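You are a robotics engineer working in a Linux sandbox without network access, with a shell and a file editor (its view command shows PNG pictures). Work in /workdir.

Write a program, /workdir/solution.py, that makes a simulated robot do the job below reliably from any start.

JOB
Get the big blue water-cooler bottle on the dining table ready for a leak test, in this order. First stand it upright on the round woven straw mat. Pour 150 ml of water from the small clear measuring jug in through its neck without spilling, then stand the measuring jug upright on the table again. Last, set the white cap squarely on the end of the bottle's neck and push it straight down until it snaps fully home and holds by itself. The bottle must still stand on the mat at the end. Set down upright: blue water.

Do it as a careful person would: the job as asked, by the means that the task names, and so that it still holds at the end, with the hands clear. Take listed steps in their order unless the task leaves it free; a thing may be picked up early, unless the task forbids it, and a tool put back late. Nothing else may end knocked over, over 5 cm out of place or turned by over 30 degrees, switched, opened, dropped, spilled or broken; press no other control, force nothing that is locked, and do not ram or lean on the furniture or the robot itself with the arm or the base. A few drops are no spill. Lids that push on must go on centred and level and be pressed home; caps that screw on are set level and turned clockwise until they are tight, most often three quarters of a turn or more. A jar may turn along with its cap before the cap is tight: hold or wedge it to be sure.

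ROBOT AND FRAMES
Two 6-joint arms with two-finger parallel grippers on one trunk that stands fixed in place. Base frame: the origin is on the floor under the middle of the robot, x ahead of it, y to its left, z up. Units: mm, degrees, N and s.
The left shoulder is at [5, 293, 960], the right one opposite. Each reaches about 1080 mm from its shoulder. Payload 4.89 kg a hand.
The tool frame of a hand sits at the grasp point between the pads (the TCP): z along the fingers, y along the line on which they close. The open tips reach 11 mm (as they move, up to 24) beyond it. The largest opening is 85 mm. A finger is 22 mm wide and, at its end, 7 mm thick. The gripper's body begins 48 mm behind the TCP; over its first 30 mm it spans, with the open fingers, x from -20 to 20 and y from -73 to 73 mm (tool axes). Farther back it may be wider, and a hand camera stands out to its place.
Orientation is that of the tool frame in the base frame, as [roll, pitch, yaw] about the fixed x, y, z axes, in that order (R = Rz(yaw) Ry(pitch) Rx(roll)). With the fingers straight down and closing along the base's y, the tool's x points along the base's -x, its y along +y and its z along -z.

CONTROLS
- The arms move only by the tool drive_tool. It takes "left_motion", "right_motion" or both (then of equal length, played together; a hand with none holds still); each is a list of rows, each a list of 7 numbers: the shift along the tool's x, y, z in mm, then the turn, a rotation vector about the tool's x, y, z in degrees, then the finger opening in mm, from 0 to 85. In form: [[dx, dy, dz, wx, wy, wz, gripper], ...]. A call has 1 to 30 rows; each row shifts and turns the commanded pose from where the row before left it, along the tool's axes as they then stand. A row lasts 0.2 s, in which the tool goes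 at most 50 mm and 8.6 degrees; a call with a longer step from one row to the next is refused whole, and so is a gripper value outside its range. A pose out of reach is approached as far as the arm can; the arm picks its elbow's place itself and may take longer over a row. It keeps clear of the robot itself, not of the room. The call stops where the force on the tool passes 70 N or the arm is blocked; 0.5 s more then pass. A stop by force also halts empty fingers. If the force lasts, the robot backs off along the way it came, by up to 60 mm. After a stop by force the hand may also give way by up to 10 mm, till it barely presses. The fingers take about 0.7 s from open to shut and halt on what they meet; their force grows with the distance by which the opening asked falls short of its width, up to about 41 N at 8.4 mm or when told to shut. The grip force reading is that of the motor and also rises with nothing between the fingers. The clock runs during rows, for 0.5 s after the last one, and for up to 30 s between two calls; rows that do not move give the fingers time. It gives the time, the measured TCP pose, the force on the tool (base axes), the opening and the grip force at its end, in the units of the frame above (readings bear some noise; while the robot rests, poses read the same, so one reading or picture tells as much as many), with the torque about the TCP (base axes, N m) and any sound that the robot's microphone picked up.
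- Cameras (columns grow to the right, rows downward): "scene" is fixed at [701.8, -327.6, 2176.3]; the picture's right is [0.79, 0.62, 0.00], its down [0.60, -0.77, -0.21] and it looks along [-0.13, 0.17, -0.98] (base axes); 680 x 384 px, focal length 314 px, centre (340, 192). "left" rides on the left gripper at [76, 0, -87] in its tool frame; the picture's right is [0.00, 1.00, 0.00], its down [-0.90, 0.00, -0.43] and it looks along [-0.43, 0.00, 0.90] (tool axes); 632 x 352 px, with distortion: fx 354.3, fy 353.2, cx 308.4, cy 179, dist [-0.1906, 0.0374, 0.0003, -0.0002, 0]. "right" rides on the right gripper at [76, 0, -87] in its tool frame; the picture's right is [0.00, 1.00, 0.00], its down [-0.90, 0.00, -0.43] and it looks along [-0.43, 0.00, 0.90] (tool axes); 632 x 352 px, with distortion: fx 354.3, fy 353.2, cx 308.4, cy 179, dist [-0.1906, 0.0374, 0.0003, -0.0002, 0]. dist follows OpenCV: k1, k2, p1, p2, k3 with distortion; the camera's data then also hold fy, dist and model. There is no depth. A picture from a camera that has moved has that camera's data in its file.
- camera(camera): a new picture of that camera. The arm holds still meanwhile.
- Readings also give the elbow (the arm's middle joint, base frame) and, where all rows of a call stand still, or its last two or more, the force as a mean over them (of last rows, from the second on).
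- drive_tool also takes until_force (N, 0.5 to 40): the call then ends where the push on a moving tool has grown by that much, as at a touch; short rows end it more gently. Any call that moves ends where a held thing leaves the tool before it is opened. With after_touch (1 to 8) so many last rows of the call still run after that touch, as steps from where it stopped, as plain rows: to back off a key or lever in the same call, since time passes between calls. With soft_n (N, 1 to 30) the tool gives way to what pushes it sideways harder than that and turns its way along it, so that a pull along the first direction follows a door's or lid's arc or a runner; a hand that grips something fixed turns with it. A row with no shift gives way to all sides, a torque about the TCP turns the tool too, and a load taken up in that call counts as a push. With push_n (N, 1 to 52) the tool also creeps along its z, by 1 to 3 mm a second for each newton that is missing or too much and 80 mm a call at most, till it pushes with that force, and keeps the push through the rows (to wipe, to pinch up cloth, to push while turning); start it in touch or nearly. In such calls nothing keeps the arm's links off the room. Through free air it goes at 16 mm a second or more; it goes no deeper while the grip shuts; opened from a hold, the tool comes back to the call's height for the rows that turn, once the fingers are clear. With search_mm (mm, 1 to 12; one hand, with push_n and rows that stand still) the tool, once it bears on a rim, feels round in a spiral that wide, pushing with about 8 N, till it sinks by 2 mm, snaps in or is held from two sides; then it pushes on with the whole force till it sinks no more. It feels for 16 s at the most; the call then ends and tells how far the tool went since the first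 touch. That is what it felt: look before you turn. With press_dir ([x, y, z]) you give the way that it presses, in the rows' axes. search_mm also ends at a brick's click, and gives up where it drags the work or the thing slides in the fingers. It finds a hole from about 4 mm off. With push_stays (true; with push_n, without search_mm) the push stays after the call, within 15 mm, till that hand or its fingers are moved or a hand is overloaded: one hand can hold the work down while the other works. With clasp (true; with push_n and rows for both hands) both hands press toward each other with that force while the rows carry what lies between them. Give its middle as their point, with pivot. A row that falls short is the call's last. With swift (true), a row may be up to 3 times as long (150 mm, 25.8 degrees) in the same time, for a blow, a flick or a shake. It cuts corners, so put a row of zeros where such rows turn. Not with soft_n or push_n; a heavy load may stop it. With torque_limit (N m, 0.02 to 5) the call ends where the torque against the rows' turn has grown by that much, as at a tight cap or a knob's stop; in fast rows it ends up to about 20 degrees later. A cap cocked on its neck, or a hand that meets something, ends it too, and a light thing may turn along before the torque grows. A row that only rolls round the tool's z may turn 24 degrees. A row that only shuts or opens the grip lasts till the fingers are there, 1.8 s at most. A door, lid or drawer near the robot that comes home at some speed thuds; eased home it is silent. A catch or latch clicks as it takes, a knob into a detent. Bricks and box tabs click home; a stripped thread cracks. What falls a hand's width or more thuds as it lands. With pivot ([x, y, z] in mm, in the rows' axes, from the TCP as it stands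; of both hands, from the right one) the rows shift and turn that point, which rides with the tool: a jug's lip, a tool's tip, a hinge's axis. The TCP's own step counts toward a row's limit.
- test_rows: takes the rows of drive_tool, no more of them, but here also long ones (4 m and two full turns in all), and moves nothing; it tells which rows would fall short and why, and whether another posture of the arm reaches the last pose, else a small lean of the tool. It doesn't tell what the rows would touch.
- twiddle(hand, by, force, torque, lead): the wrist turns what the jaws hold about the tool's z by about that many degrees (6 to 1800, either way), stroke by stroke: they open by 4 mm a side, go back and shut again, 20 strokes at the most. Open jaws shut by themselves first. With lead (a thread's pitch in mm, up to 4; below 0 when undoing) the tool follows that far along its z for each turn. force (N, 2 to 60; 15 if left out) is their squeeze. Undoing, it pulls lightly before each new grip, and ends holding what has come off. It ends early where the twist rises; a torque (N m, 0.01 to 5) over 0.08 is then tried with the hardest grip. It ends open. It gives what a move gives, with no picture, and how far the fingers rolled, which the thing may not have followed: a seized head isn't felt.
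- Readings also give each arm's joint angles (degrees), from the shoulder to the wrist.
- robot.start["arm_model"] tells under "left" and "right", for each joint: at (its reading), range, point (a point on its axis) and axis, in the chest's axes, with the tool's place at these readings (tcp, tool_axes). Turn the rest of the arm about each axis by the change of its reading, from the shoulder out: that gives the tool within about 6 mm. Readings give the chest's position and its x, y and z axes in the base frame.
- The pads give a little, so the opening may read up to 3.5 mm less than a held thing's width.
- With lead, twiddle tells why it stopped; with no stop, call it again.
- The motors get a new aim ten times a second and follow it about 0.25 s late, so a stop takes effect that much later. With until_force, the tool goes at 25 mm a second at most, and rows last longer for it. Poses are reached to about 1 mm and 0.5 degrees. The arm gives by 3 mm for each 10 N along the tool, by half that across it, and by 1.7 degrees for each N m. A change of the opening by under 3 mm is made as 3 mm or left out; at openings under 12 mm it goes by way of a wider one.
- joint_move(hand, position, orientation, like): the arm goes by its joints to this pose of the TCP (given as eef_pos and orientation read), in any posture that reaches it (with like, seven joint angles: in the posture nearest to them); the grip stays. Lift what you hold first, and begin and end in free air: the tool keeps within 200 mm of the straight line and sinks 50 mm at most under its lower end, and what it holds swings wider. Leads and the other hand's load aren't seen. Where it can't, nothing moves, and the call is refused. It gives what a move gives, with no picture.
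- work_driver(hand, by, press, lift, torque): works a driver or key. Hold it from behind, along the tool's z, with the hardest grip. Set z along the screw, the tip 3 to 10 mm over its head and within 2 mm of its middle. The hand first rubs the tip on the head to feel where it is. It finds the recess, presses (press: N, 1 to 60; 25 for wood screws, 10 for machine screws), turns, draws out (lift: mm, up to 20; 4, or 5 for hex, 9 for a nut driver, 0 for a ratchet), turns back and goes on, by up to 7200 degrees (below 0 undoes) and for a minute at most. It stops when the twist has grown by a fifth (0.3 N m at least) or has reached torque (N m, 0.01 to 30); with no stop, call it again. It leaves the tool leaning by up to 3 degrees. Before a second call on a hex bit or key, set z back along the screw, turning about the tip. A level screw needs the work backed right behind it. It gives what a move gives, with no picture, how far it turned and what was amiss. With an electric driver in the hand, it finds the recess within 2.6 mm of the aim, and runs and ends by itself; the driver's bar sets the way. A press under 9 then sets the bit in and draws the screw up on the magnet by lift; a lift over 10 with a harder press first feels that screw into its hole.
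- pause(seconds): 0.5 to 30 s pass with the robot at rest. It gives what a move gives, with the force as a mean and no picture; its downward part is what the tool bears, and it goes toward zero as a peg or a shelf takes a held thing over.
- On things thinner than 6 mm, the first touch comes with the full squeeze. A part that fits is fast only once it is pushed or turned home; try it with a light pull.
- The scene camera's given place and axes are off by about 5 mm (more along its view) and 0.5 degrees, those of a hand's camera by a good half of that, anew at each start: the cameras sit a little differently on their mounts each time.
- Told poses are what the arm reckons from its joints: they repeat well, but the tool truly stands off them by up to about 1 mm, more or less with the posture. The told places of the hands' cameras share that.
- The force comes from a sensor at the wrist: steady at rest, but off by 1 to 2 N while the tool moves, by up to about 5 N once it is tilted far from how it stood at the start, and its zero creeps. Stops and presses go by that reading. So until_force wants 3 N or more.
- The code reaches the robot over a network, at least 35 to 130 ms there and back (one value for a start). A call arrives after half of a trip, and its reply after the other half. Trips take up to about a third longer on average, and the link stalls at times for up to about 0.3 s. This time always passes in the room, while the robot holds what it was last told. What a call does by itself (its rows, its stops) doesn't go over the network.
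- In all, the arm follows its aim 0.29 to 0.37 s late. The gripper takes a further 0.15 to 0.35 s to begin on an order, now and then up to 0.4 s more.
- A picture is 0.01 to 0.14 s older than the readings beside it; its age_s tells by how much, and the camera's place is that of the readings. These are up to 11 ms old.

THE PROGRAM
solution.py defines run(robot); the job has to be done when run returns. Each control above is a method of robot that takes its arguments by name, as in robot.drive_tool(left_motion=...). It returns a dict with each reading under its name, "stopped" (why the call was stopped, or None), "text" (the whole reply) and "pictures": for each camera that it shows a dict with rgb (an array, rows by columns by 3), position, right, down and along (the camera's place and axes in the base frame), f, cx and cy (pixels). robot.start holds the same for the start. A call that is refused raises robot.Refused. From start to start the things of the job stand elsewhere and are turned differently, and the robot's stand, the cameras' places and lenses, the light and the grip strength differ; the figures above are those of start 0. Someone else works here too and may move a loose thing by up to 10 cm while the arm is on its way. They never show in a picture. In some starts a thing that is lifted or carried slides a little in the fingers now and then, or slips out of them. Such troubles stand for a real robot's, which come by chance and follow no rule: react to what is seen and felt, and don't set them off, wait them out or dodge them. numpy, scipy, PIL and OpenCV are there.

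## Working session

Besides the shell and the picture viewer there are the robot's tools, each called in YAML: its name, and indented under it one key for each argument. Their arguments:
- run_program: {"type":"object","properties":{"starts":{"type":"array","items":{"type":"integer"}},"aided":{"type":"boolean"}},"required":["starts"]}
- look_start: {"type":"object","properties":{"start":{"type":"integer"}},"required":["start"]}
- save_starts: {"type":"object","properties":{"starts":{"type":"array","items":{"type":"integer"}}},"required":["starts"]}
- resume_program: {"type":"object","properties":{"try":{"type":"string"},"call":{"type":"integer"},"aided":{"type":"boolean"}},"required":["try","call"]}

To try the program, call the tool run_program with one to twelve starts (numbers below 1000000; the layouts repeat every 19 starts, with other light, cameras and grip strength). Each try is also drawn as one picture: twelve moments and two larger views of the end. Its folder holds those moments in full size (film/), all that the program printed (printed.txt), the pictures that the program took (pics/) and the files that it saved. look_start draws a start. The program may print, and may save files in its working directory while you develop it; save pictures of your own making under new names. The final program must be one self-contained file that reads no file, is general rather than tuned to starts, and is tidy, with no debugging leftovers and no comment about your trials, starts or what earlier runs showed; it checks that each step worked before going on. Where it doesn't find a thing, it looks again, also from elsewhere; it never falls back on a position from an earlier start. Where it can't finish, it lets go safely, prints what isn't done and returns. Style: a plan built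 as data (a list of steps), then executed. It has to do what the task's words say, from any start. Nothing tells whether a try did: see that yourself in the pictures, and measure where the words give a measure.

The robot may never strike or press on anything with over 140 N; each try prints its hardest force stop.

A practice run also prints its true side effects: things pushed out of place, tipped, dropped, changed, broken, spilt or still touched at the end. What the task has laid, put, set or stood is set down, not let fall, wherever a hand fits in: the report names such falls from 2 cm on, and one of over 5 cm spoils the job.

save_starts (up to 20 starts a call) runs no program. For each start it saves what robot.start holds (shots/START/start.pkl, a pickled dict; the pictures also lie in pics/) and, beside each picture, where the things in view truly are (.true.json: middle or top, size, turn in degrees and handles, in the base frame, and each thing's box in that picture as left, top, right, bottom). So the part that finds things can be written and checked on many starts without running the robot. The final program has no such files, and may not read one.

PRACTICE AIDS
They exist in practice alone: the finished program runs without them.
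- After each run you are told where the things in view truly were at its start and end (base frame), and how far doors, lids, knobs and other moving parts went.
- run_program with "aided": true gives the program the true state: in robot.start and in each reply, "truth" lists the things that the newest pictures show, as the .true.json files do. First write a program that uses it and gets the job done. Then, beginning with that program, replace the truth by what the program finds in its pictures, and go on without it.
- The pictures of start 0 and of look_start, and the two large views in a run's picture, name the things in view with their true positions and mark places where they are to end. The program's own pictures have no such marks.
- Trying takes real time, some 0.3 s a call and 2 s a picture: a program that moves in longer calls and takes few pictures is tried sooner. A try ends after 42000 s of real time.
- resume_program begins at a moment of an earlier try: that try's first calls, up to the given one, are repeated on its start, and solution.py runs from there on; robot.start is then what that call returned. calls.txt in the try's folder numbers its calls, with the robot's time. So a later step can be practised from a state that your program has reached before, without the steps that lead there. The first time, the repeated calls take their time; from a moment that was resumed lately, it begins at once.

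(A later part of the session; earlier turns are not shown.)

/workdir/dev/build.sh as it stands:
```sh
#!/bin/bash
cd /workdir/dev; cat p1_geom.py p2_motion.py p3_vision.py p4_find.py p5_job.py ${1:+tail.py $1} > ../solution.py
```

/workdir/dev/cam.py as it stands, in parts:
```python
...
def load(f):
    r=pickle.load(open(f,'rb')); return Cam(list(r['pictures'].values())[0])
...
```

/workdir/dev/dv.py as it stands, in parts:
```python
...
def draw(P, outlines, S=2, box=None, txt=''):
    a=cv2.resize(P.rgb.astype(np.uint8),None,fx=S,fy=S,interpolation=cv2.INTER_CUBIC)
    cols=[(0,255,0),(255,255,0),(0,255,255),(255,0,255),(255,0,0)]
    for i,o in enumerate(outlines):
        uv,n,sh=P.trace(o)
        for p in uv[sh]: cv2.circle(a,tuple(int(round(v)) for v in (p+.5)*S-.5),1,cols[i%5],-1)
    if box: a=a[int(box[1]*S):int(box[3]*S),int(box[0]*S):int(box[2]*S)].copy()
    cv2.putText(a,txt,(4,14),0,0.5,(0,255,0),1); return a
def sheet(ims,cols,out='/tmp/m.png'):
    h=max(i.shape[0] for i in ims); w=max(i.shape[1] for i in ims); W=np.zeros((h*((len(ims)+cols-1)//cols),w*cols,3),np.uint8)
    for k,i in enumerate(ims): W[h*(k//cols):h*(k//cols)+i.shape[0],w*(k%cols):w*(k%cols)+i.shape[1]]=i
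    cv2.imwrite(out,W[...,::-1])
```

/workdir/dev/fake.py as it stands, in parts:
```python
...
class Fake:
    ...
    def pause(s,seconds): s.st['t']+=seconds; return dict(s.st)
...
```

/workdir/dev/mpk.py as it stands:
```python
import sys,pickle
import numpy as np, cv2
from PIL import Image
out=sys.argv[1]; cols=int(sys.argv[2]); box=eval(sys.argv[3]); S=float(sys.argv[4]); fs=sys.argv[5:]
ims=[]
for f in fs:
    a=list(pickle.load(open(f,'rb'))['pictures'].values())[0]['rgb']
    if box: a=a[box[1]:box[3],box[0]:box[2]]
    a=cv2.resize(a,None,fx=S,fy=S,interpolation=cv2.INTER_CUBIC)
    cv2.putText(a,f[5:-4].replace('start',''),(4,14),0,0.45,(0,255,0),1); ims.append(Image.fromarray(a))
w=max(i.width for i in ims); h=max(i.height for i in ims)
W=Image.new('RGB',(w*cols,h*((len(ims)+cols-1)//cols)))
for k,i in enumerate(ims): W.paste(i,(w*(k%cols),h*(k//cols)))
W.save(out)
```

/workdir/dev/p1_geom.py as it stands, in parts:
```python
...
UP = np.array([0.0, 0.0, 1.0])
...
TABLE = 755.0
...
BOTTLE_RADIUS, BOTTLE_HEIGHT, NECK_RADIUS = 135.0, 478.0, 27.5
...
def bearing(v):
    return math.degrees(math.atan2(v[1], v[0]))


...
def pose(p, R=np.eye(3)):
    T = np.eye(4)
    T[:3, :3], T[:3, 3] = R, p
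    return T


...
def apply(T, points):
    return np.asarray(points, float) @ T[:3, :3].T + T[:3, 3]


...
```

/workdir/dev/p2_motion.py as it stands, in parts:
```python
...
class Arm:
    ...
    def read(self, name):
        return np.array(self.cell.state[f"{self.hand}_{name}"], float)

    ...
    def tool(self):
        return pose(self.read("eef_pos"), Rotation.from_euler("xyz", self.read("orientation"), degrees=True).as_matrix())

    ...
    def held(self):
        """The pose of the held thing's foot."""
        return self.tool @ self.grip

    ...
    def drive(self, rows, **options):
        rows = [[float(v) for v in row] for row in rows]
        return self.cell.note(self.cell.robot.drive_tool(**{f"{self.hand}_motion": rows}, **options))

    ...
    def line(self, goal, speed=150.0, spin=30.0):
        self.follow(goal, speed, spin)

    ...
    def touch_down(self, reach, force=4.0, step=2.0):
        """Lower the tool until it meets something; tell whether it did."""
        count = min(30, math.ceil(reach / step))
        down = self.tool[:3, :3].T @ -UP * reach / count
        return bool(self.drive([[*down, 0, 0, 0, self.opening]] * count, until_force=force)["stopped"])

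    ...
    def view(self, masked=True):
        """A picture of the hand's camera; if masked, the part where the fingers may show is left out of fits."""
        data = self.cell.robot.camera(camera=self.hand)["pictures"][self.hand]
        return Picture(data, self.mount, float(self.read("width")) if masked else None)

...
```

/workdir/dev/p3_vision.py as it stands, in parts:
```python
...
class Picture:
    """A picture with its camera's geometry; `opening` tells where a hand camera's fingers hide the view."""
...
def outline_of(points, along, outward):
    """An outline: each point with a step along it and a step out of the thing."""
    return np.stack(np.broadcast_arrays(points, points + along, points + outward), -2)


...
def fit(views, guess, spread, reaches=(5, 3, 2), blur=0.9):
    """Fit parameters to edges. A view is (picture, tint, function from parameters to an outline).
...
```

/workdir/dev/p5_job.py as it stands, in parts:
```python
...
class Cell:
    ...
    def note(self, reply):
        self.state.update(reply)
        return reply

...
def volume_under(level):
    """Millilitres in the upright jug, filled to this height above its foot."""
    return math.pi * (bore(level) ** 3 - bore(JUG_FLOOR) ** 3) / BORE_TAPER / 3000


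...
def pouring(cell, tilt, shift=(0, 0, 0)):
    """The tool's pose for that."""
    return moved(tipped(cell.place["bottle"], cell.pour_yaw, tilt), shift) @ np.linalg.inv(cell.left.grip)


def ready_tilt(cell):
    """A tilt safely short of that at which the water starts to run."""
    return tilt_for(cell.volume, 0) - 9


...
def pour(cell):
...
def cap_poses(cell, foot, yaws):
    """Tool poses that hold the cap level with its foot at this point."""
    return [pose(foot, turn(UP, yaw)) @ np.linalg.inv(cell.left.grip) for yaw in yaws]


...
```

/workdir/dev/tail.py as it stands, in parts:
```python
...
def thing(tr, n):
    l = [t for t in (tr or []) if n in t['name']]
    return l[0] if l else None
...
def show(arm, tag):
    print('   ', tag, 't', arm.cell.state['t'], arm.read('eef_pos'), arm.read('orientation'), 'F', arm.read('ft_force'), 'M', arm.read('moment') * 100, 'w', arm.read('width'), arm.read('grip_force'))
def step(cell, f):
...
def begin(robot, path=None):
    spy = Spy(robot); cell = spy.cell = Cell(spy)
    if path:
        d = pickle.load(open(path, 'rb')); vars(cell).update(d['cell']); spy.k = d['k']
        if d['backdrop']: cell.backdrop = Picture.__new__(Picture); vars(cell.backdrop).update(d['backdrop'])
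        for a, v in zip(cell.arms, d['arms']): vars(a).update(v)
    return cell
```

View /tmp/m.png

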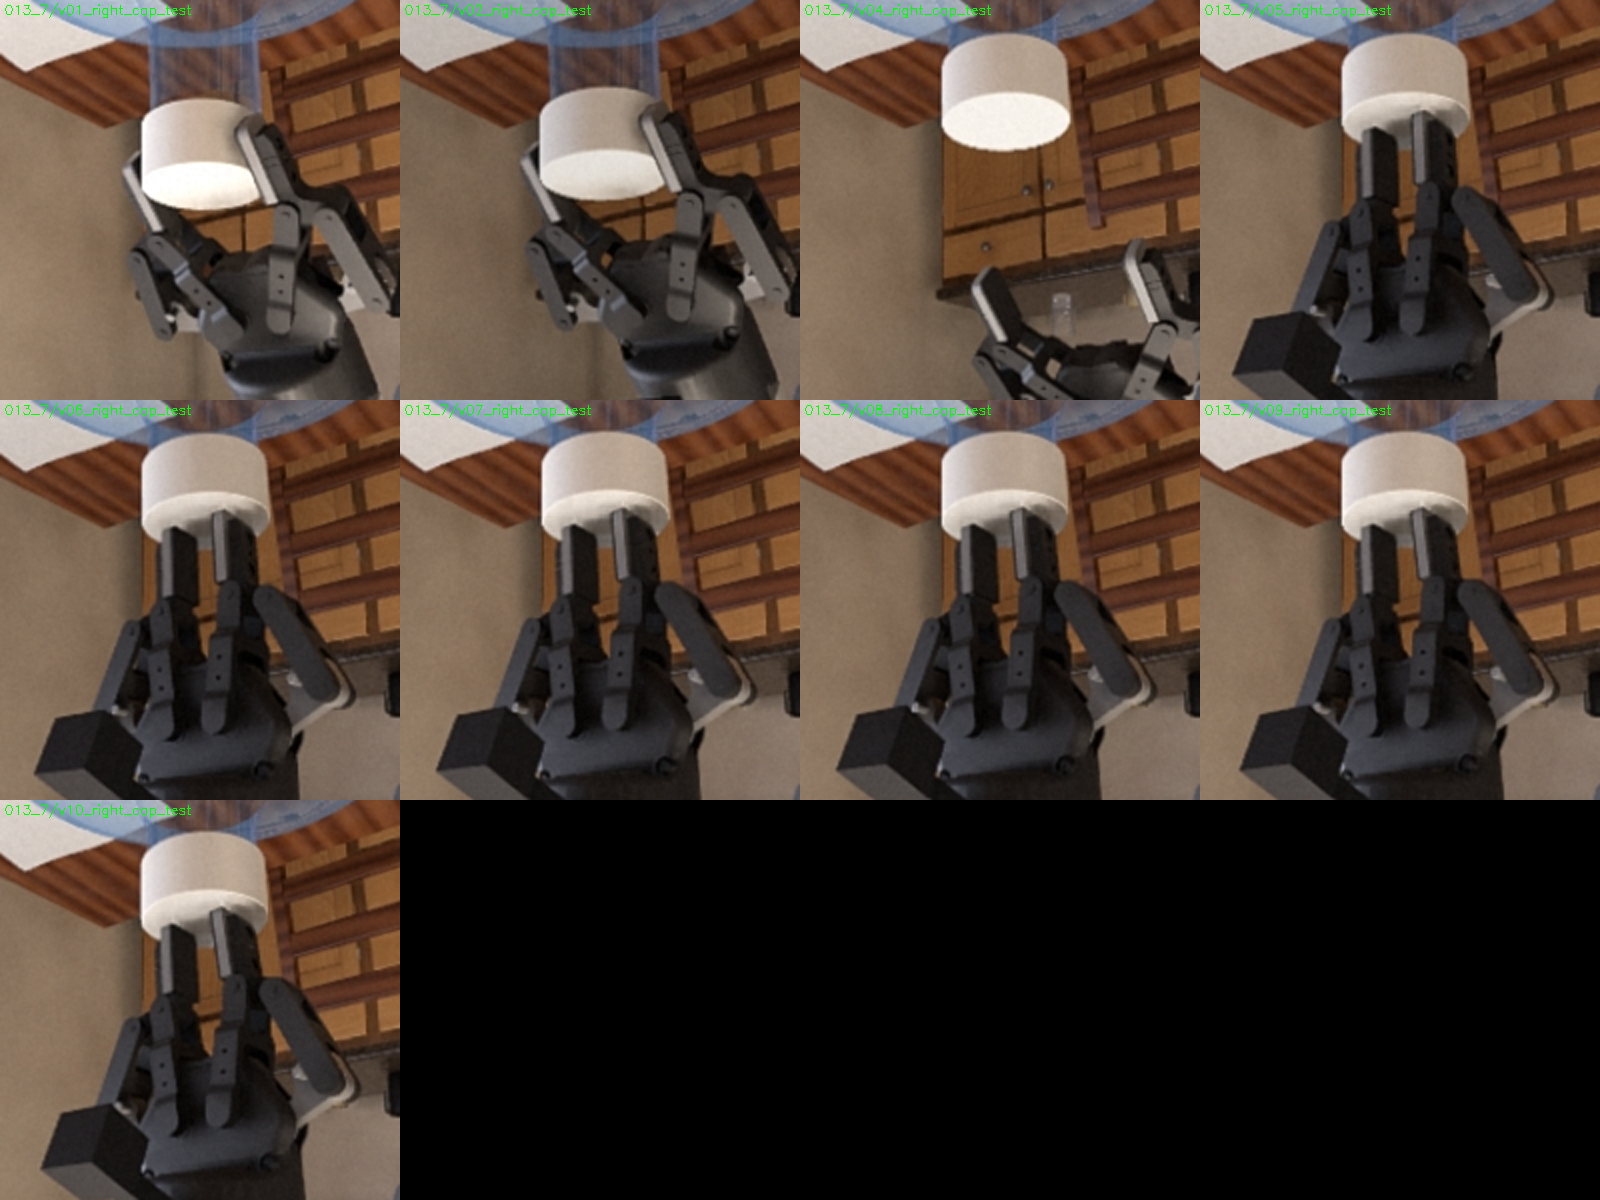

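```bash
cd /workdir; cat > dev/e11.py <<'E'
ST = '/workdir/runs/012_start7/st_062_bring_cap.pkl'
def capinfo(cell):
    cell.right.view(); t = thing(cell.robot.truth, ' cap'); print('      ', t['centre'], t['tilt'], t['foot_top_z'], thing(cell.robot.truth, 'gallon')['centre'], thing(cell.robot.truth, 'gallon')['tilt'])
def cap_test(cell):
    L = cell.left; top = cell.place['bottle'] + UP * BOTTLE_HEIGHT
    def foot(): return L.held[:3, 3] - top
    for off in ([0, 0, 0], [2, 0, 0], [0, 4, 0], [0, -5, 0], [5, 0, 0]):
        print('OFFSET', off)
        L.opening = 55
        L.line(cap_poses(cell, top + UP * 7 + off, [bearing(L.held[:3, 0])])[0], 60); show(L, f'hover {foot()}'); capinfo(cell)
        for i in range(3):
            hit = L.touch_down(foot()[2] + 20, 5, 2.5); show(L, f'touch {hit} {foot()}')
            if not hit: break
        capinfo(cell)
        if hit:
            down = (L.tool[:3, :3].T @ -UP).tolist()
            L.drive([[0, 0, 0, 0, 0, 0, L.opening]] * 2, push_n=4, search_mm=7, press_dir=down); show(L, f'search {foot()}'); capinfo(cell)
            if foot()[2] < -24: break
        up = L.tool[:3, :3].T @ UP * (12 - foot()[2]) / 6
        L.drive([[*up, 0, 0, 0, L.opening]] * 6); show(L, f'up {foot()}')
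        if foot()[2] < 5:
            up = L.tool[:3, :3].T @ UP * (12 - foot()[2]) / 6
            L.drive([[*up, 0, 0, 0, L.opening]] * 6); show(L, f'up {foot()}')
def run(robot):
    cell = begin(robot, ST)
    print([k for k in robot.start])
    step(cell, cap_test)
E
dev/build.sh e11.py
```

```text
(no output)
```

resume_program:
  try: "012_start7"
  call: 62
  aided: true

```text
start 7: the program ran to its end; ended at 165 s after 8 calls; force stops 0; side effects: water jug/cap is still touched; picture: runs/014_start7/film.png
truly, at the start (base frame, mm): five-gallon water jug middle [736.0, -382.0, 994.0], turned -92.0 degrees; woven place mat middle [552.0, 26.0, 757.0], turned 155.0 degrees; measuring jug middle [499.0, 394.0, 818.0], turned -127.0 degrees; dining table top [650.0, 50.0, 755.0], turned 90.0 degrees
truly, at the end (base frame, mm): five-gallon water jug middle [553.0, 31.0, 998.0], turned -92.0 degrees; woven place mat middle [552.0, 26.0, 757.0], turned 155.0 degrees; measuring jug middle [527.0, 396.0, 818.0], turned -54.0 degrees; dining table top [650.0, 50.0, 755.0], turned 90.0 degrees; water jug cap middle [553.0, 31.0, 1226.0], turned 75.0 degrees
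['stopped', 'text', 't', 'left_eef_pos', 'left_orientation', 'left_ft_force', 'left_moment', 'left_width', 'left_grip_force', 'left_joint angles', 'left_elbow', 'right_eef_pos', 'right_orientation', 'right_ft_force', 'right_moment', 'right_width', 'right_grip_force', 'right_joint angles', 'right_elbow', 'chest position', 'chest axes', 'taken', 'truth', 'pictures', 'arm_model']
OFFSET [0, 0, 0]
    hover [ 0.3 -0.1  7.2] t 154.5 [ 555.2   31.8 1268.3] [-179.4  -45.4  -90.7] F [-0.3 -1.7  1.6] M [29. -2.  2.] w 57.2 5.1
       [555.0, 30.0, 1260.0] 0 [1244.0, 1276.0] [553.0, 31.0, 998.0] 0
       156.2 ["stopped in row 5 (left hand): the force on the tool changed by as much as was asked; the commanded pose now lies on the row's line, as far along as the tool got"]
    touch True [ 0.1 -0.5  0. ] t 156.2 [ 555.    31.5 1261.1] [-179.3  -45.5  -90.8] F [-0.3 -1.4  1.3] M [22. -2.  1.] w 61.6 20.8
       157.4 ["stopped in row 3 (left hand): the force on the tool changed by as much as was asked; the commanded pose now lies on the row's line, as far along as the tool got"]
    touch True [ 0.1 -0.5 -0.4] t 157.4 [ 555.1   31.5 1260.7] [-179.4  -45.5  -90.7] F [-0.2 -1.4  1.7] M [21. -1.  1.] w 61.6 20.6
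       158.5 ["stopped in row 3 (left hand): the force on the tool changed by as much as was asked; the commanded pose now lies on the row's line, as far along as the tool got"]
    touch True [-0.1 -0.4 -0.4] t 158.5 [ 554.9   31.6 1260.7] [-179.4  -45.5  -90.7] F [-0.2 -1.7  1.6] M [22. -1.  0.] w 61.6 20.7
       [554.0, 30.0, 1253.0] 0 [1237.0, 1269.0] [553.0, 31.0, 998.0] 0
       164.9 ['the left tool went since the first touch: [-0.9, 0.9, -27.4]', 'stopped in row 2 (left hand): it sank and bears again, or is held from two sides; the commanded pose is now the measured one']
    search [ -1.2   0.5 -27.8] t 164.9 [ 553.8   32.5 1233.3] [-179.4  -45.6  -90.8] F [ 0.1 -0.7  1.6] M [11. -3.  0.] w 61.6 20.9
       [553.0, 31.0, 1226.0] 0 [1209.0, 1242.0] [553.0, 31.0, 998.0] 0
cap_test call 70 t 164.9 wall 43 {'bottle': [2.0, 0.9], 'mat': [0.7, -0.3], 'jug': [-0.8, -0.9]}
```

```bash
cd /workdir; cut -c1-330 runs/014_start7/printed.txt
```

```text
['stopped', 'text', 't', 'left_eef_pos', 'left_orientation', 'left_ft_force', 'left_moment', 'left_width', 'left_grip_force', 'left_joint angles', 'left_elbow', 'right_eef_pos', 'right_orientation', 'right_ft_force', 'right_moment', 'right_width', 'right_grip_force', 'right_joint angles', 'right_elbow', 'chest position', 'chest 
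OFFSET [0, 0, 0]
    hover [ 0.3 -0.1  7.2] t 154.5 [ 555.2   31.8 1268.3] [-179.4  -45.4  -90.7] F [-0.3 -1.7  1.6] M [29. -2.  2.] w 57.2 5.1
       [555.0, 30.0, 1260.0] 0 [1244.0, 1276.0] [553.0, 31.0, 998.0] 0
       156.2 ["stopped in row 5 (left hand): the force on the tool changed by as much as was asked; the commanded pose now lies on the row's line, as far along as the tool got"]
    touch True [ 0.1 -0.5  0. ] t 156.2 [ 555.    31.5 1261.1] [-179.3  -45.5  -90.8] F [-0.3 -1.4  1.3] M [22. -2.  1.] w 61.6 20.8
       157.4 ["stopped in row 3 (left hand): the force on the tool changed by as much as was asked; the commanded pose now lies on the row's line, as far along as the tool got"]
    touch True [ 0.1 -0.5 -0.4] t 157.4 [ 555.1   31.5 1260.7] [-179.4  -45.5  -90.7] F [-0.2 -1.4  1.7] M [21. -1.  1.] w 61.6 20.6
       158.5 ["stopped in row 3 (left hand): the force on the tool changed by as much as was asked; the commanded pose now lies on the row's line, as far along as the tool got"]
    touch True [-0.1 -0.4 -0.4] t 158.5 [ 554.9   31.6 1260.7] [-179.4  -45.5  -90.7] F [-0.2 -1.7  1.6] M [22. -1.  0.] w 61.6 20.7
       [554.0, 30.0, 1253.0] 0 [1237.0, 1269.0] [553.0, 31.0, 998.0] 0
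       164.9 ['the left tool went since the first touch: [-0.9, 0.9, -27.4]', 'stopped in row 2 (left hand): it sank and bears again, or is held from two sides; the commanded pose is now the measured one']
    search [ -1.2   0.5 -27.8] t 164.9 [ 553.8   32.5 1233.3] [-179.4  -45.6  -90.8] F [ 0.1 -0.7  1.6] M [11. -3.  0.] w 61.6 20.9
       [553.0, 31.0, 1226.0] 0 [1209.0, 1242.0] [553.0, 31.0, 998.0] 0
cap_test call 70 t 164.9 wall 43 {'bottle': [2.0, 0.9], 'mat': [0.7, -0.3], 'jug': [-0.8, -0.9]}
```

```bash
cd /workdir; cat > dev/e11.py <<'E'
ST = '/workdir/runs/012_start7/st_062_bring_cap.pkl'
def capinfo(cell):
    cell.right.view(); t = thing(cell.robot.truth, ' cap'); print('      ', t['centre'], t['tilt'], t['foot_top_z'], thing(cell.robot.truth, 'gallon')['centre'], thing(cell.robot.truth, 'gallon')['tilt'])
def cap_test(cell):
    L = cell.left; top = cell.place['bottle'] + UP * BOTTLE_HEIGHT
    def foot(): return L.held[:3, 3] - top
    yaw = bearing(L.held[:3, 0])
    for off in ([2, 0, 0], [-1.5, 4.5, 0], [-1.5, -4.5, 0], [-7, 0, 0], [3, 5, 0]):
        print('OFFSET', off)
        L.opening = 55
        L.line(cap_poses(cell, top + UP * 5 + off, [yaw])[0], 60); show(L, f'hover {foot()}')
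        hit = L.touch_down(foot()[2] + 20, 5, 2.5); show(L, f'touch {hit} {foot()}')
        capinfo(cell)
        if hit:
            down = (L.tool[:3, :3].T @ -UP).tolist()
            L.drive([[0, 0, 0, 0, 0, 0, L.opening]] * 2, push_n=4, search_mm=9, press_dir=down); show(L, f'search {foot()}'); capinfo(cell)
        for i in range(2):
          if foot()[2] < 5:
            up = L.tool[:3, :3].T @ UP * (12 - foot()[2]) / 6
            L.drive([[*up, 0, 0, 0, L.opening]] * 6); show(L, f'up {foot()}')
def run(robot):
    cell = begin(robot, ST)
    step(cell, cap_test)
E
dev/build.sh e11.py
```

```text
(no output)
```

resume_program:
  try: "012_start7"
  call: 62
  aided: true

```text
start 7: the program ran to its end; ended at 256 s after 30 calls; force stops 0; side effects: water jug/cap is still touched; picture: runs/015_start7/film.png
truly, at the start (base frame, mm): five-gallon water jug middle [736.0, -382.0, 994.0], turned -92.0 degrees; woven place mat middle [552.0, 26.0, 757.0], turned 155.0 degrees; measuring jug middle [499.0, 394.0, 818.0], turned -127.0 degrees; dining table top [650.0, 50.0, 755.0], turned 90.0 degrees
truly, at the end (base frame, mm): five-gallon water jug middle [553.0, 32.0, 998.0], turned -91.0 degrees; woven place mat middle [552.0, 26.0, 757.0], turned 155.0 degrees; measuring jug middle [527.0, 396.0, 818.0], turned -54.0 degrees; dining table top [650.0, 50.0, 755.0], turned 90.0 degrees; water jug cap middle [553.0, 31.0, 1265.0], turned 75.0 degrees
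  26.7 1261.3] [-178.7  -45.8  -91.4] F [ 0.3 -4.1  5.7] M [17. -6. -7.] w 61.6 20.8
       [547.0, 26.0, 1254.0] 1 [1237.0, 1270.0] [553.0, 34.0, 999.0] 1
    up [-7.4 -4.4 10.7] t 204.6 [ 547.4   27.7 1271.8] [-178.8  -45.8  -91.4] F [-0.2 -1.7  1.1] M [24.  0. -2.] w 61.6 21.5
OFFSET [-7, 0, 0]
    hover [-6.7 -0.   4.8] t 206.4 [ 548.4   31.7 1265.9] [-179.9  -45.   -90.6] F [-0.4 -1.6  1.7] M [29. -3.  2.] w 61.6 20.9
       208.0 ["stopped in row 5 (left hand): the force on the tool changed by as much as was asked; the commanded pose now lies on the row's line, as far along as the tool got"]
    touch True [-6.8 -0.1  0.3] t 208.0 [ 548.2   31.8 1261.4] [-179.5  -45.4  -90.9] F [-0.4 -1.4  1.9] M [25. -2.  2.] w 61.6 20.7
       [548.0, 31.0, 1254.0] 1 [1237.0, 1270.0] [553.0, 32.0, 998.0] 0
       227.0 ['the left tool went since the first touch: [5.4, 0.5, -28.4]', 'stopped in row 2 (left hand): it sank and bears again, or is held from two sides; the commanded pose is now the measured one']
    search [ -1.7   0.5 -28. ] t 227.0 [ 553.3   32.6 1233.1] [-179.4  -45.9  -91.8] F [-0.4 -1.5  2.3] M [22. -4.  5.] w 61.6 20.8
       [553.0, 31.0, 1225.0] 0 [1209.0, 1242.0] [553.0, 32.0, 998.0] 0
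    up [-2.   0.5 11.1] t 228.9 [ 553.    32.6 1272.2] [-179.5  -45.9  -91.7] F [-0.5 -1.6  1.4] M [26. -3.  2.] w 61.6 21.0
OFFSET [3, 5, 0]
    hover [2.9 4.9 5.9] t 230.8 [ 557.9   37.  1267. ] [-179.4  -45.9  -90.8] F [-0.6 -1.8  1.6] M [30. -3.  4.] w 61.6 20.3
       232.4 ["stopped in row 5 (left hand): the force on the tool changed by as much as was asked; the commanded pose now lies on the row's line, as far along as the tool got"]
    touch True [ 3.   4.6 -0.1] t 232.4 [ 557.9   36.7 1261. ] [-179.3  -45.9  -90.8] F [-0.2 -1.6  2. ] M [26. -1.  2.] w 61.6 20.8
       [557.0, 36.0, 1253.0] 0 [1237.0, 1269.0] [553.0, 32.0, 998.0] 0
       253.6 ['the left tool went since the first touch: [-4.4, -4.5, -27.8]', 'stopped in row 2 (left hand): it sank and bears again, or is held from two sides; the commanded pose is now the measured one']
    search [ -1.5   0.2 -28.3] t 253.6 [ 553.4   32.3 1232.8] [-179.3  -45.8  -90.8] F [ 0.1 -1.6  2.4] M [25. -2.  2.] w 61.6 21.1
       [553.0, 31.0, 1225.0] 0 [1209.0, 1242.0] [553.0, 32.0, 998.0] 0
    up [-1.8  0.1 11.8] t 255.5 [ 553.1   32.1 1272.9] [-179.3  -45.7  -90.8] F [-0.2 -1.6  0.5] M [18.  0. -2.] w 61.6 20.9
cap_test call 92 t 255.5 wall 362 {'bottle': [2.0, -0.1], 'mat': [0.7, -0.3], 'jug': [-0.8, -0.9]}
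```

```bash
cd /workdir; cut -c1-230 runs/015_start7/printed.txt
```

```text
OFFSET [2, 0, 0]
    hover [ 2.  -0.5  5.1] t 154.5 [ 556.9   31.4 1266.2] [-179.4  -45.4  -90.7] F [-0.6 -1.5  1.4] M [25. -4.  4.] w 57.2 5.1
       156.1 ["stopped in row 5 (left hand): the force on the tool changed by as much as was asked; the commanded pose now lies on the row's line, as far along as the tool got"]
    touch True [ 1.7 -1.   0. ] t 156.1 [ 556.7   31.  1261.1] [-179.4  -45.5  -90.8] F [-0.2 -1.5  1.3] M [23.  0.  1.] w 61.6 21.0
       [556.0, 30.0, 1253.0] 0 [1237.0, 1269.0] [553.0, 31.0, 998.0] 0
       164.2 ['the left tool went since the first touch: [-2.5, 1.3, -27.5]', 'stopped in row 2 (left hand): it sank and bears again, or is held from two sides; the commanded pose is now the measured one']
    search [ -1.    0.5 -27.8] t 164.2 [ 554.1   32.4 1233.3] [180.  -45.4 -90.3] F [-0.6 -1.3  1.3] M [22. -3.  3.] w 61.6 20.3
       [554.0, 31.0, 1226.0] 0 [1209.0, 1242.0] [553.0, 31.0, 998.0] 0
    up [-1.3  1.1 12.7] t 166.1 [ 553.9   33.  1273.8] [179.9 -45.4 -90.3] F [ 0.  -1.8  0.6] M [20.  1. -2.] w 61.6 20.9
OFFSET [-1.5, 4.5, 0]
    hover [-0.9  4.5  4.3] t 167.9 [ 554.2   36.4 1265.4] [180.  -45.4 -90.3] F [-0.3 -1.6  1.4] M [25. -2.  0.] w 61.6 21.0
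       169.5 ["stopped in row 5 (left hand): the force on the tool changed by as much as was asked; the commanded pose now lies on the row's line, as far along as the tool got"]
    touch True [-1.2  4.3 -0.1] t 169.5 [ 553.8   36.3 1261. ] [-179.7  -45.7  -90.6] F [-0.7 -1.7  1.9] M [27. -4.  3.] w 61.6 21.1
       [553.0, 35.0, 1253.0] 0 [1237.0, 1269.0] [554.0, 31.0, 998.0] 0
       180.0 ['the left tool went since the first touch: [0.2, -4.1, -27.4]', 'stopped in row 2 (left hand): it sank and bears again, or is held from two sides; the commanded pose is now the measured one']
    search [ -1.1   0.6 -27.8] t 180.0 [ 553.8   32.6 1233.3] [-179.1  -45.6  -91. ] F [ 0.3 -1.7  1.3] M [18. -2. -1.] w 61.6 21.5
       [554.0, 31.0, 1226.0] 0 [1209.0, 1242.0] [554.0, 31.0, 998.0] 0
    up [-1.   0.2 11.3] t 181.9 [ 553.9   32.2 1272.4] [-179.1  -45.5  -91. ] F [-0.1 -1.2  0.8] M [16.  1. -2.] w 61.6 21.1
OFFSET [-1.5, -4.5, 0]
    hover [-1.8 -4.4  5.5] t 183.8 [ 553.1   27.6 1266.6] [-179.1  -45.5  -91. ] F [ 0.1 -0.8  1. ] M [15.  3. -4.] w 61.6 20.8
       185.4 ["stopped in row 5 (left hand): the force on the tool changed by as much as was asked; the commanded pose now lies on the row's line, as far along as the tool got"]
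    touch True [-1.6 -4.  -0.3] t 185.4 [ 553.3   28.  1260.8] [-179.1  -45.5  -91. ] F [-0.5 -1.8  0.9] M [23. -2.  3.] w 61.6 20.8
       [553.0, 27.0, 1253.0] 1 [1237.0, 1269.0] [554.0, 32.0, 998.0] 0
       202.7 ['the left tool went since the first touch: [-5.7, -1.4, 0.6]']
    search [-7.2 -5.4  0.2] t 202.7 [ 547.5   26.7 1261.3] [-178.7  -45.8  -91.4] F [ 0.3 -4.1  5.7] M [17. -6. -7.] w 61.6 20.8
       [547.0, 26.0, 1254.0] 1 [1237.0, 1270.0] [553.0, 34.0, 999.0] 1
    up [-7.4 -4.4 10.7] t 204.6 [ 547.4   27.7 1271.8] [-178.8  -45.8  -91.4] F [-0.2 -1.7  1.1] M [24.  0. -2.] w 61.6 21.5
OFFSET [-7, 0, 0]
    hover [-6.7 -0.   4.8] t 206.4 [ 548.4   31.7 1265.9] [-179.9  -45.   -90.6] F [-0.4 -1.6  1.7] M [29. -3.  2.] w 61.6 20.9
       208.0 ["stopped in row 5 (left hand): the force on the tool changed by as much as was asked; the commanded pose now lies on the row's line, as far along as the tool got"]
    touch True [-6.8 -0.1  0.3] t 208.0 [ 548.2   31.8 1261.4] [-179.5  -45.4  -90.9] F [-0.4 -1.4  1.9] M [25. -2.  2.] w 61.6 20.7
       [548.0, 31.0, 1254.0] 1 [1237.0, 1270.0] [553.0, 32.0, 998.0] 0
       227.0 ['the left tool went since the first touch: [5.4, 0.5, -28.4]', 'stopped in row 2 (left hand): it sank and bears again, or is held from two sides; the commanded pose is now the measured one']
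    search [ -1.7   0.5 -28. ] t 227.0 [ 553.3   32.6 1233.1] [-179.4  -45.9  -91.8] F [-0.4 -1.5  2.3] M [22. -4.  5.] w 61.6 20.8
       [553.0, 31.0, 1225.0] 0 [1209.0, 1242.0] [553.0, 32.0, 998.0] 0
    up [-2.   0.5 11.1] t 228.9 [ 553.    32.6 1272.2] [-179.5  -45.9  -91.7] F [-0.5 -1.6  1.4] M [26. -3.  2.] w 61.6 21.0
OFFSET [3, 5, 0]
    hover [2.9 4.9 5.9] t 230.8 [ 557.9   37.  1267. ] [-179.4  -45.9  -90.8] F [-0.6 -1.8  1.6] M [30. -3.  4.] w 61.6 20.3
       232.4 ["stopped in row 5 (left hand): the force on the tool changed by as much as was asked; the commanded pose now lies on the row's line, as far along as the tool got"]
    touch True [ 3.   4.6 -0.1] t 232.4 [ 557.9   36.7 1261. ] [-179.3  -45.9  -90.8] F [-0.2 -1.6  2. ] M [26. -1.  2.] w 61.6 20.8
       [557.0, 36.0, 1253.0] 0 [1237.0, 1269.0] [553.0, 32.0, 998.0] 0
       253.6 ['the left tool went since the first touch: [-4.4, -4.5, -27.8]', 'stopped in row 2 (left hand): it sank and bears again, or is held from two sides; the commanded pose is now the measured one']
    search [ -1.5   0.2 -28.3] t 253.6 [ 553.4   32.3 1232.8] [-179.3  -45.8  -90.8] F [ 0.1 -1.6  2.4] M [25. -2.  2.] w 61.6 21.1
       [553.0, 31.0, 1225.0] 0 [1209.0, 1242.0] [553.0, 32.0, 998.0] 0
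    up [-1.8  0.1 11.8] t 255.5 [ 553.1   32.1 1272.9] [-179.3  -45.7  -90.8] F [-0.2 -1.6  0.5] M [18.  0. -2.] w 61.6 20.9
cap_test call 92 t 255.5 wall 362 {'bottle': [2.0, -0.1], 'mat': [0.7, -0.3], 'jug': [-0.8, -0.9]}
```

```bash
cd /workdir; cat > /tmp/c1.py <<'E'
exec(open('/workdir/dev/dv.py').read())
def load2(f,k):
    r=pickle.load(open(f,'rb')); p=list(r['pictures'].values())[0]
    P=Picture(p, r['cell']['mount'][k], None); P.truth=r['truth']; P.cell=r['cell']; P.state=r['state']; return P
def oval(frame, a, b, h, angles):
    c,s=np.cos(np.radians(angles)),np.sin(np.radians(angles))
    pts=np.stack([a*c,b*s,0*c+h],1); al=np.stack([-a*s,b*c,0*c],1)/30; out=np.stack([c,s,0*c],1)
    return apply(frame, outline_of(pts,al,out))
ims=[]
for f in glob.glob('/workdir/runs/012_start*/v*left_bring_cap*')+['/workdir/runs/013_start7/v02_left_cap_test.pkl']:
    P=load2(f,0); F=P.cell['tool'][0]@P.cell['grip'][0]
    ang=np.r_[np.linspace(-70,70,50)]
    sh=lambda p: oval(F@pose([p[0],p[1],0]),p[2],p[3],32,ang)
    p,share=fit([(P,'pale',sh)],[0,0,31,30],np.array([5,5,5,5]),(14,6,3,2))
    t=thing(P.truth,' cap'); tc=apply(np.linalg.inv(F),np.array(t['centre'],float))
    print(f[14:],p,share,'far',p[0]+p[2],'truth',tc,t['tilt'],P.state['left_width'])
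    ims.append(draw(P,[sh(p)],2,(180,150,450,352),f[14:]))
sheet(ims,2)
E
python3 /tmp/c1.py
```

```text
012_start7/v20_left_bring_cap.pkl [ 0.25  1.94 31.26 28.8 ] 0.96 far 31.501480204687937 truth [ 1.33 -0.37 15.5 ] 0 57.2
012_start3/v22_left_bring_cap.pkl [-2.12  0.03 31.08 28.5 ] 0.86 far 28.955781832280596 truth [-3.82  0.36 15.59] 1 56.7
012_start18/v22_left_bring_cap.pkl [ 0.58 -0.45 31.06 28.67] 0.88 far 31.642481804306662 truth [ 0.52 -0.3  14.6 ] 2 57.0Traceback (most recent call last):
  File "/tmp/c1.py", line 11, in <module>
    P=load2(f,0); F=P.cell['tool'][0]@P.cell['grip'][0]
  File "/tmp/c1.py", line 3, in load2
    r=pickle.load(open(f,'rb')); p=list(r['pictures'].values())[0]
                  ~~~~^^^^^^^^
FileNotFoundError: [Errno 2] No such file or directory: '/workdir/runs/013_start7/v02_left_cap_test.pkl'
```

View /tmp/m.png

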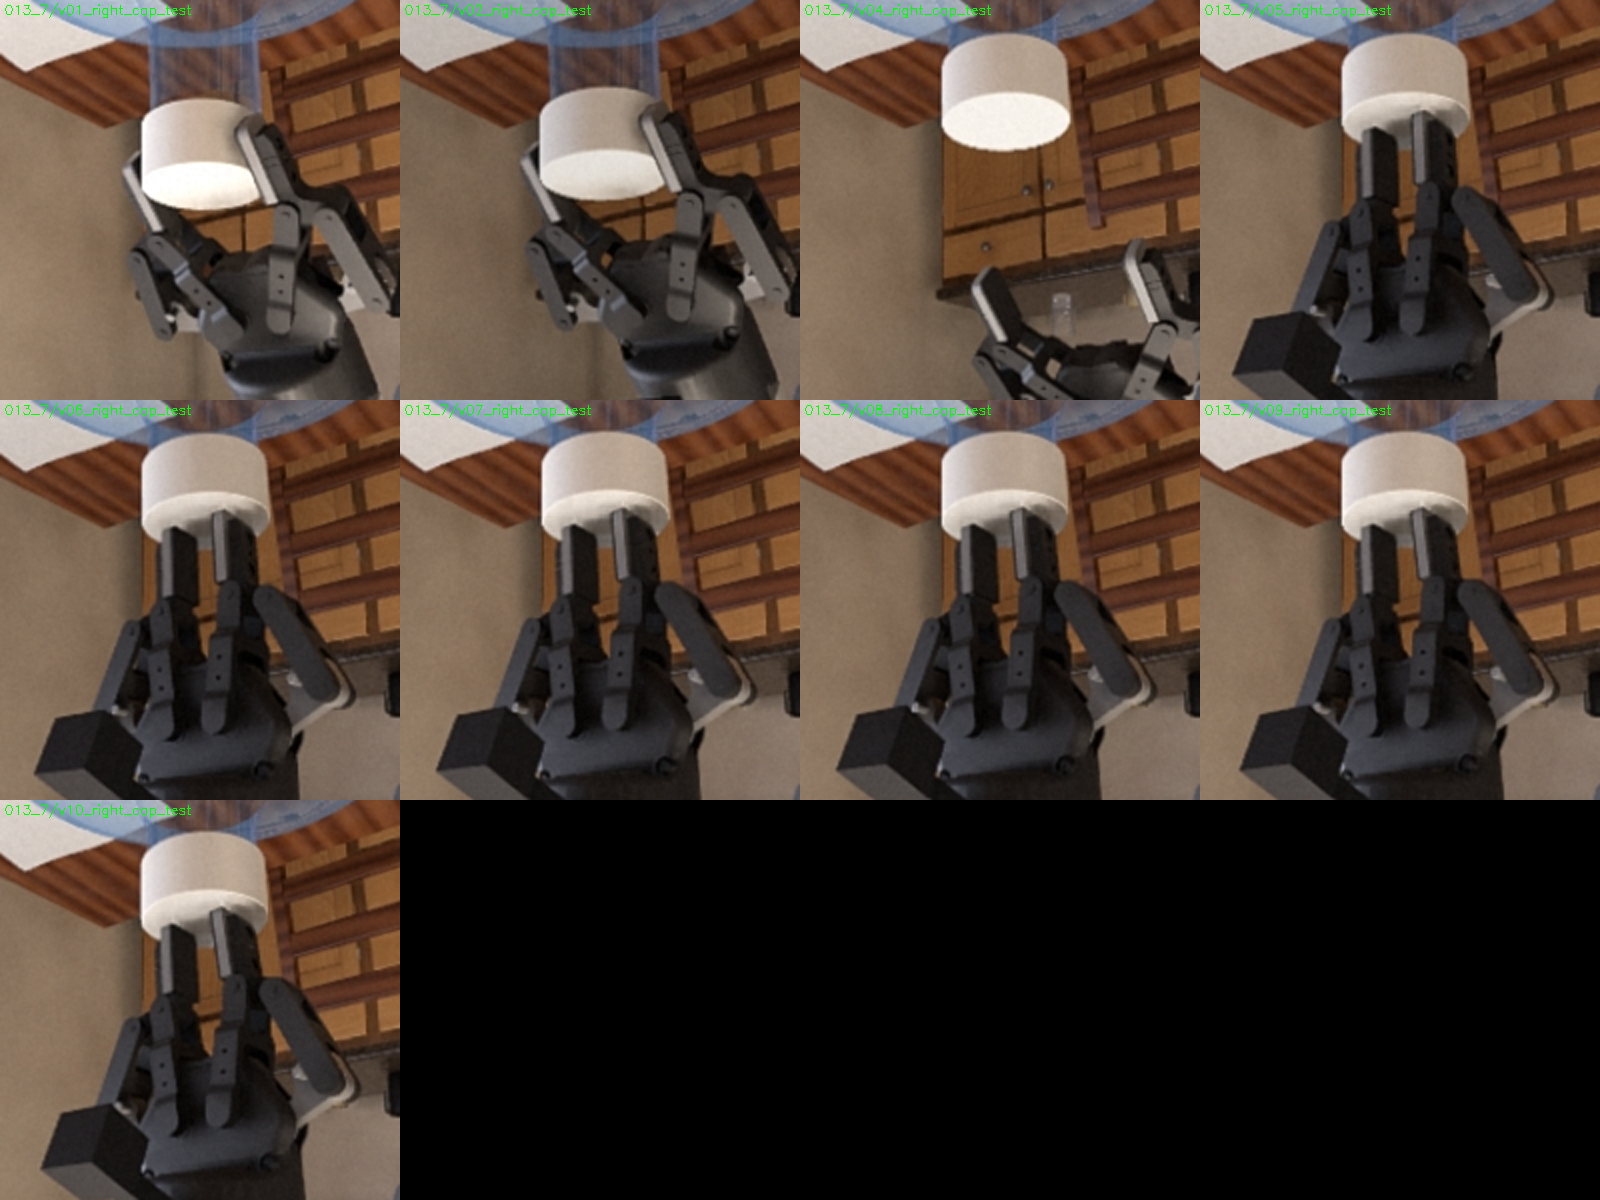

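```bash
cd /workdir; cat > dev/e12.py <<'E'
ST = '/workdir/runs/012_start7/st_048_bring_jug.pkl'
def weigh(cell, tag):
    r = cell.note(cell.robot.pause(seconds=1.0)); show(cell.left, tag)
def pour_test(cell):
    L = cell.left
    print('volume', cell.volume, 'ready', ready_tilt(cell))
    L.line(pouring(cell, ready_tilt(cell)), 40, 10); weigh(cell, 'before'); cell.right.view(); print(thing(cell.robot.truth, 'measuring'))
    pour(cell); show(L, 'after'); cell.right.view(); print('wall', time.time() - cell.robot.t0, flush=True)
    L.line(pouring(cell, ready_tilt(cell)), 40, 20); weigh(cell, 'after')
def run(robot):
    cell = begin(robot, ST)
    v0 = cell.volume
    for f in (pour_test, return_jug):
        step(cell, f)
    try:
        step(cell, gauge_water); print('poured', v0 - cell.volume, 'top view', v0 - volume_under(cell.water[2] - TABLE))
    except Trouble as e: print(e)
E
dev/build.sh e12.py
```

```text
(no output)
```

resume_program:
  try: "012_start7"
  call: 48
  aided: true

```text
start 7: the program ran to its end; ended at 154 s after 16 calls; force stops 0; side effects: none; picture: runs/016_start7/film.png
truly, at the start (base frame, mm): five-gallon water jug middle [736.0, -382.0, 994.0], turned -92.0 degrees; woven place mat middle [552.0, 26.0, 757.0], turned 155.0 degrees; measuring jug middle [499.0, 394.0, 818.0], turned -127.0 degrees; dining table top [650.0, 50.0, 755.0], turned 90.0 degrees
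truly, at the end (base frame, mm): five-gallon water jug middle [553.0, 31.0, 998.0], turned -92.0 degrees; woven place mat middle [552.0, 26.0, 757.0], turned 155.0 degrees; measuring jug middle [528.0, 395.0, 818.0], turned -54.0 degrees; dining table top [650.0, 50.0, 755.0], turned 90.0 degrees
volume 218.563711147779 ready 52.9671556357863
    before t 122.8 [ 612.9  -13.1 1315.5] [-128.9    0.2 -128.1] F [-0.6 -1.4 -4. ] M [18.  9. 13.] w 2.8 16.7
{'name': 'measuring jug', 'centre': [616.0, -38.0, 1266.0], 'size': [133.0, 86.0, 125.0], 'yaw': -104.0, 'tilt': 52, 'foot_top_z': [1170.0, 1363.0], 'handles': [[597.0, -83.0, 1300.0]]}
tilts 28 [55.9 58.8 61.7 64.6 67.5 68.1 68.7 69.4 70.  70.7 71.4 72.  72.7 73.4 74.1 74.8 75.6 76.3 77.1 77.8 78.6 79.4 80.3 81.1 82.  74.  66.  58. ]
    after t 130.9 [ 608.3  -10.7 1317.8] [-124.4    0.3 -127.7] F [-0.9 -1.6 -3. ] M [13.  4. 15.] w 2.8 16.4
wall 1448.958619594574
    after t 134.6 [ 613.1  -13.6 1316. ] [-128.9    0.5 -128.2] F [-1.7 -2.  -2.7] M [20. -4. 25.] w 2.8 16.6
pour_test call 56 t 134.6 wall 2240 {'bottle': [2.0, 0.9], 'mat': [0.7, -0.3]}
       147.4 ["stopped in row 12 (left hand): the force on the tool changed by as much as was asked; the commanded pose now lies on the row's line, as far along as the tool got"]
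return_jug call 62 t 150.8 wall 5557 {'bottle': [2.0, 0.9], 'mat': [0.7, -0.3], 'jug': [-106.9, 429.9]}
the water in the jug cannot be seen
```

```bash
cd /workdir; cut -c1-260 runs/016_start7/printed.txt; ls runs/016_start7
```

```text
volume 218.563711147779 ready 52.9671556357863
    before t 122.8 [ 612.9  -13.1 1315.5] [-128.9    0.2 -128.1] F [-0.6 -1.4 -4. ] M [18.  9. 13.] w 2.8 16.7
{'name': 'measuring jug', 'centre': [616.0, -38.0, 1266.0], 'size': [133.0, 86.0, 125.0], 'yaw': -104.0, 'tilt': 52, 'foot_top_z': [1170.0, 1363.0], 'handles': [[597.0, -83.0, 1300.0]]}
tilts 28 [55.9 58.8 61.7 64.6 67.5 68.1 68.7 69.4 70.  70.7 71.4 72.  72.7 73.4 74.1 74.8 75.6 76.3 77.1 77.8 78.6 79.4 80.3 81.1 82.  74.  66.  58. ]
    after t 130.9 [ 608.3  -10.7 1317.8] [-124.4    0.3 -127.7] F [-0.9 -1.6 -3. ] M [13.  4. 15.] w 2.8 16.4
wall 1448.958619594574
    after t 134.6 [ 613.1  -13.6 1316. ] [-128.9    0.5 -128.2] F [-1.7 -2.  -2.7] M [20. -4. 25.] w 2.8 16.6
pour_test call 56 t 134.6 wall 2240 {'bottle': [2.0, 0.9], 'mat': [0.7, -0.3]}
       147.4 ["stopped in row 12 (left hand): the force on the tool changed by as much as was asked; the commanded pose now lies on the row's line, as far along as the tool got"]
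return_jug call 62 t 150.8 wall 5557 {'bottle': [2.0, 0.9], 'mat': [0.7, -0.3], 'jug': [-106.9, 429.9]}
the water in the jug cannot be seen
calls.txt
film
film.png
pics
printed.txt
solution.py
st_056_pour_test.pkl
st_062_return_jug.pkl
v01_right_pour_test.pkl
v02_right_pour_test.pkl
v03_left_gauge_water.pkl
```

```bash
cd /workdir; nproc; ls -l --time-style=full-iso runs/016_start7 runs/016_start7/pics | awk '{print $7,$9}'; cat runs/016_start7/calls.txt | tail -22; tail -25 runs/006_start0/calls.txt; grep -h "wall" runs/006_start0/printed.txt | cut -c1-100 | tail; python3 dev/mpk.py /tmp/m.png 2 None 1.3 runs/016_start7/v0* runs/012_start7/v13*
```

```text
2
 
 
00:00:00.000000000 calls.txt
16:59:26.602327225 film
00:00:00.000000000 film.png
16:44:22.370298264 pics
16:44:23.542289136 printed.txt
14:53:51.454320047 solution.py
15:36:36.947821049 st_056_pour_test.pkl
16:31:54.010206735 st_062_return_jug.pkl
15:01:33.122293607 v01_right_pour_test.pkl
15:23:26.015583421 v02_right_pour_test.pkl
16:44:22.383222263 v03_left_gauge_water.pkl
 
 
 
00:00:00.000000000 064_right.json
00:00:00.000000000 064_right.png
00:00:00.000000000 068_right.json
00:00:00.000000000 068_right.png
00:00:00.000000000 072_right.json
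00:00:00.000000000 072_right.png
00:00:00.000000000 084_left.json
00:00:00.000000000 084_left.png
43 109.0 s drive_tool
44 109.1 s camera
45 113.4 s drive_tool
46 113.4 s camera
47 118.9 s drive_tool
48 119.0 s camera
49 121.2 s drive_tool
50 122.8 s pause
51 122.8 s camera
52 124.7 s drive_tool
53 130.9 s drive_tool
54 130.9 s camera
55 133.0 s drive_tool
56 134.6 s pause
57 138.4 s drive_tool
58 142.1 s drive_tool
59 144.5 s drive_tool
60 147.4 s drive_tool
61 148.6 s drive_tool
62 150.8 s drive_tool
63 154.3 s drive_tool
64 154.4 s camera
68 153.3 s drive_tool
69 153.4 s camera
70 156.9 s pause
71 160.2 s drive_tool
72 160.3 s camera
73 163.8 s pause
74 167.7 s drive_tool
75 167.7 s camera
76 171.3 s pause
77 171.3 s camera
78 171.4 s camera
79 175.5 s drive_tool
80 177.3 s drive_tool
81 181.0 s pause
82 184.2 s drive_tool
83 188.1 s drive_tool
84 192.2 s drive_tool
85 194.4 s drive_tool
86 198.0 s pause
87 198.0 s camera
88 200.5 s drive_tool
89 202.4 s drive_tool
90 205.9 s pause
91 208.2 s drive_tool
92 208.2 s camera
```

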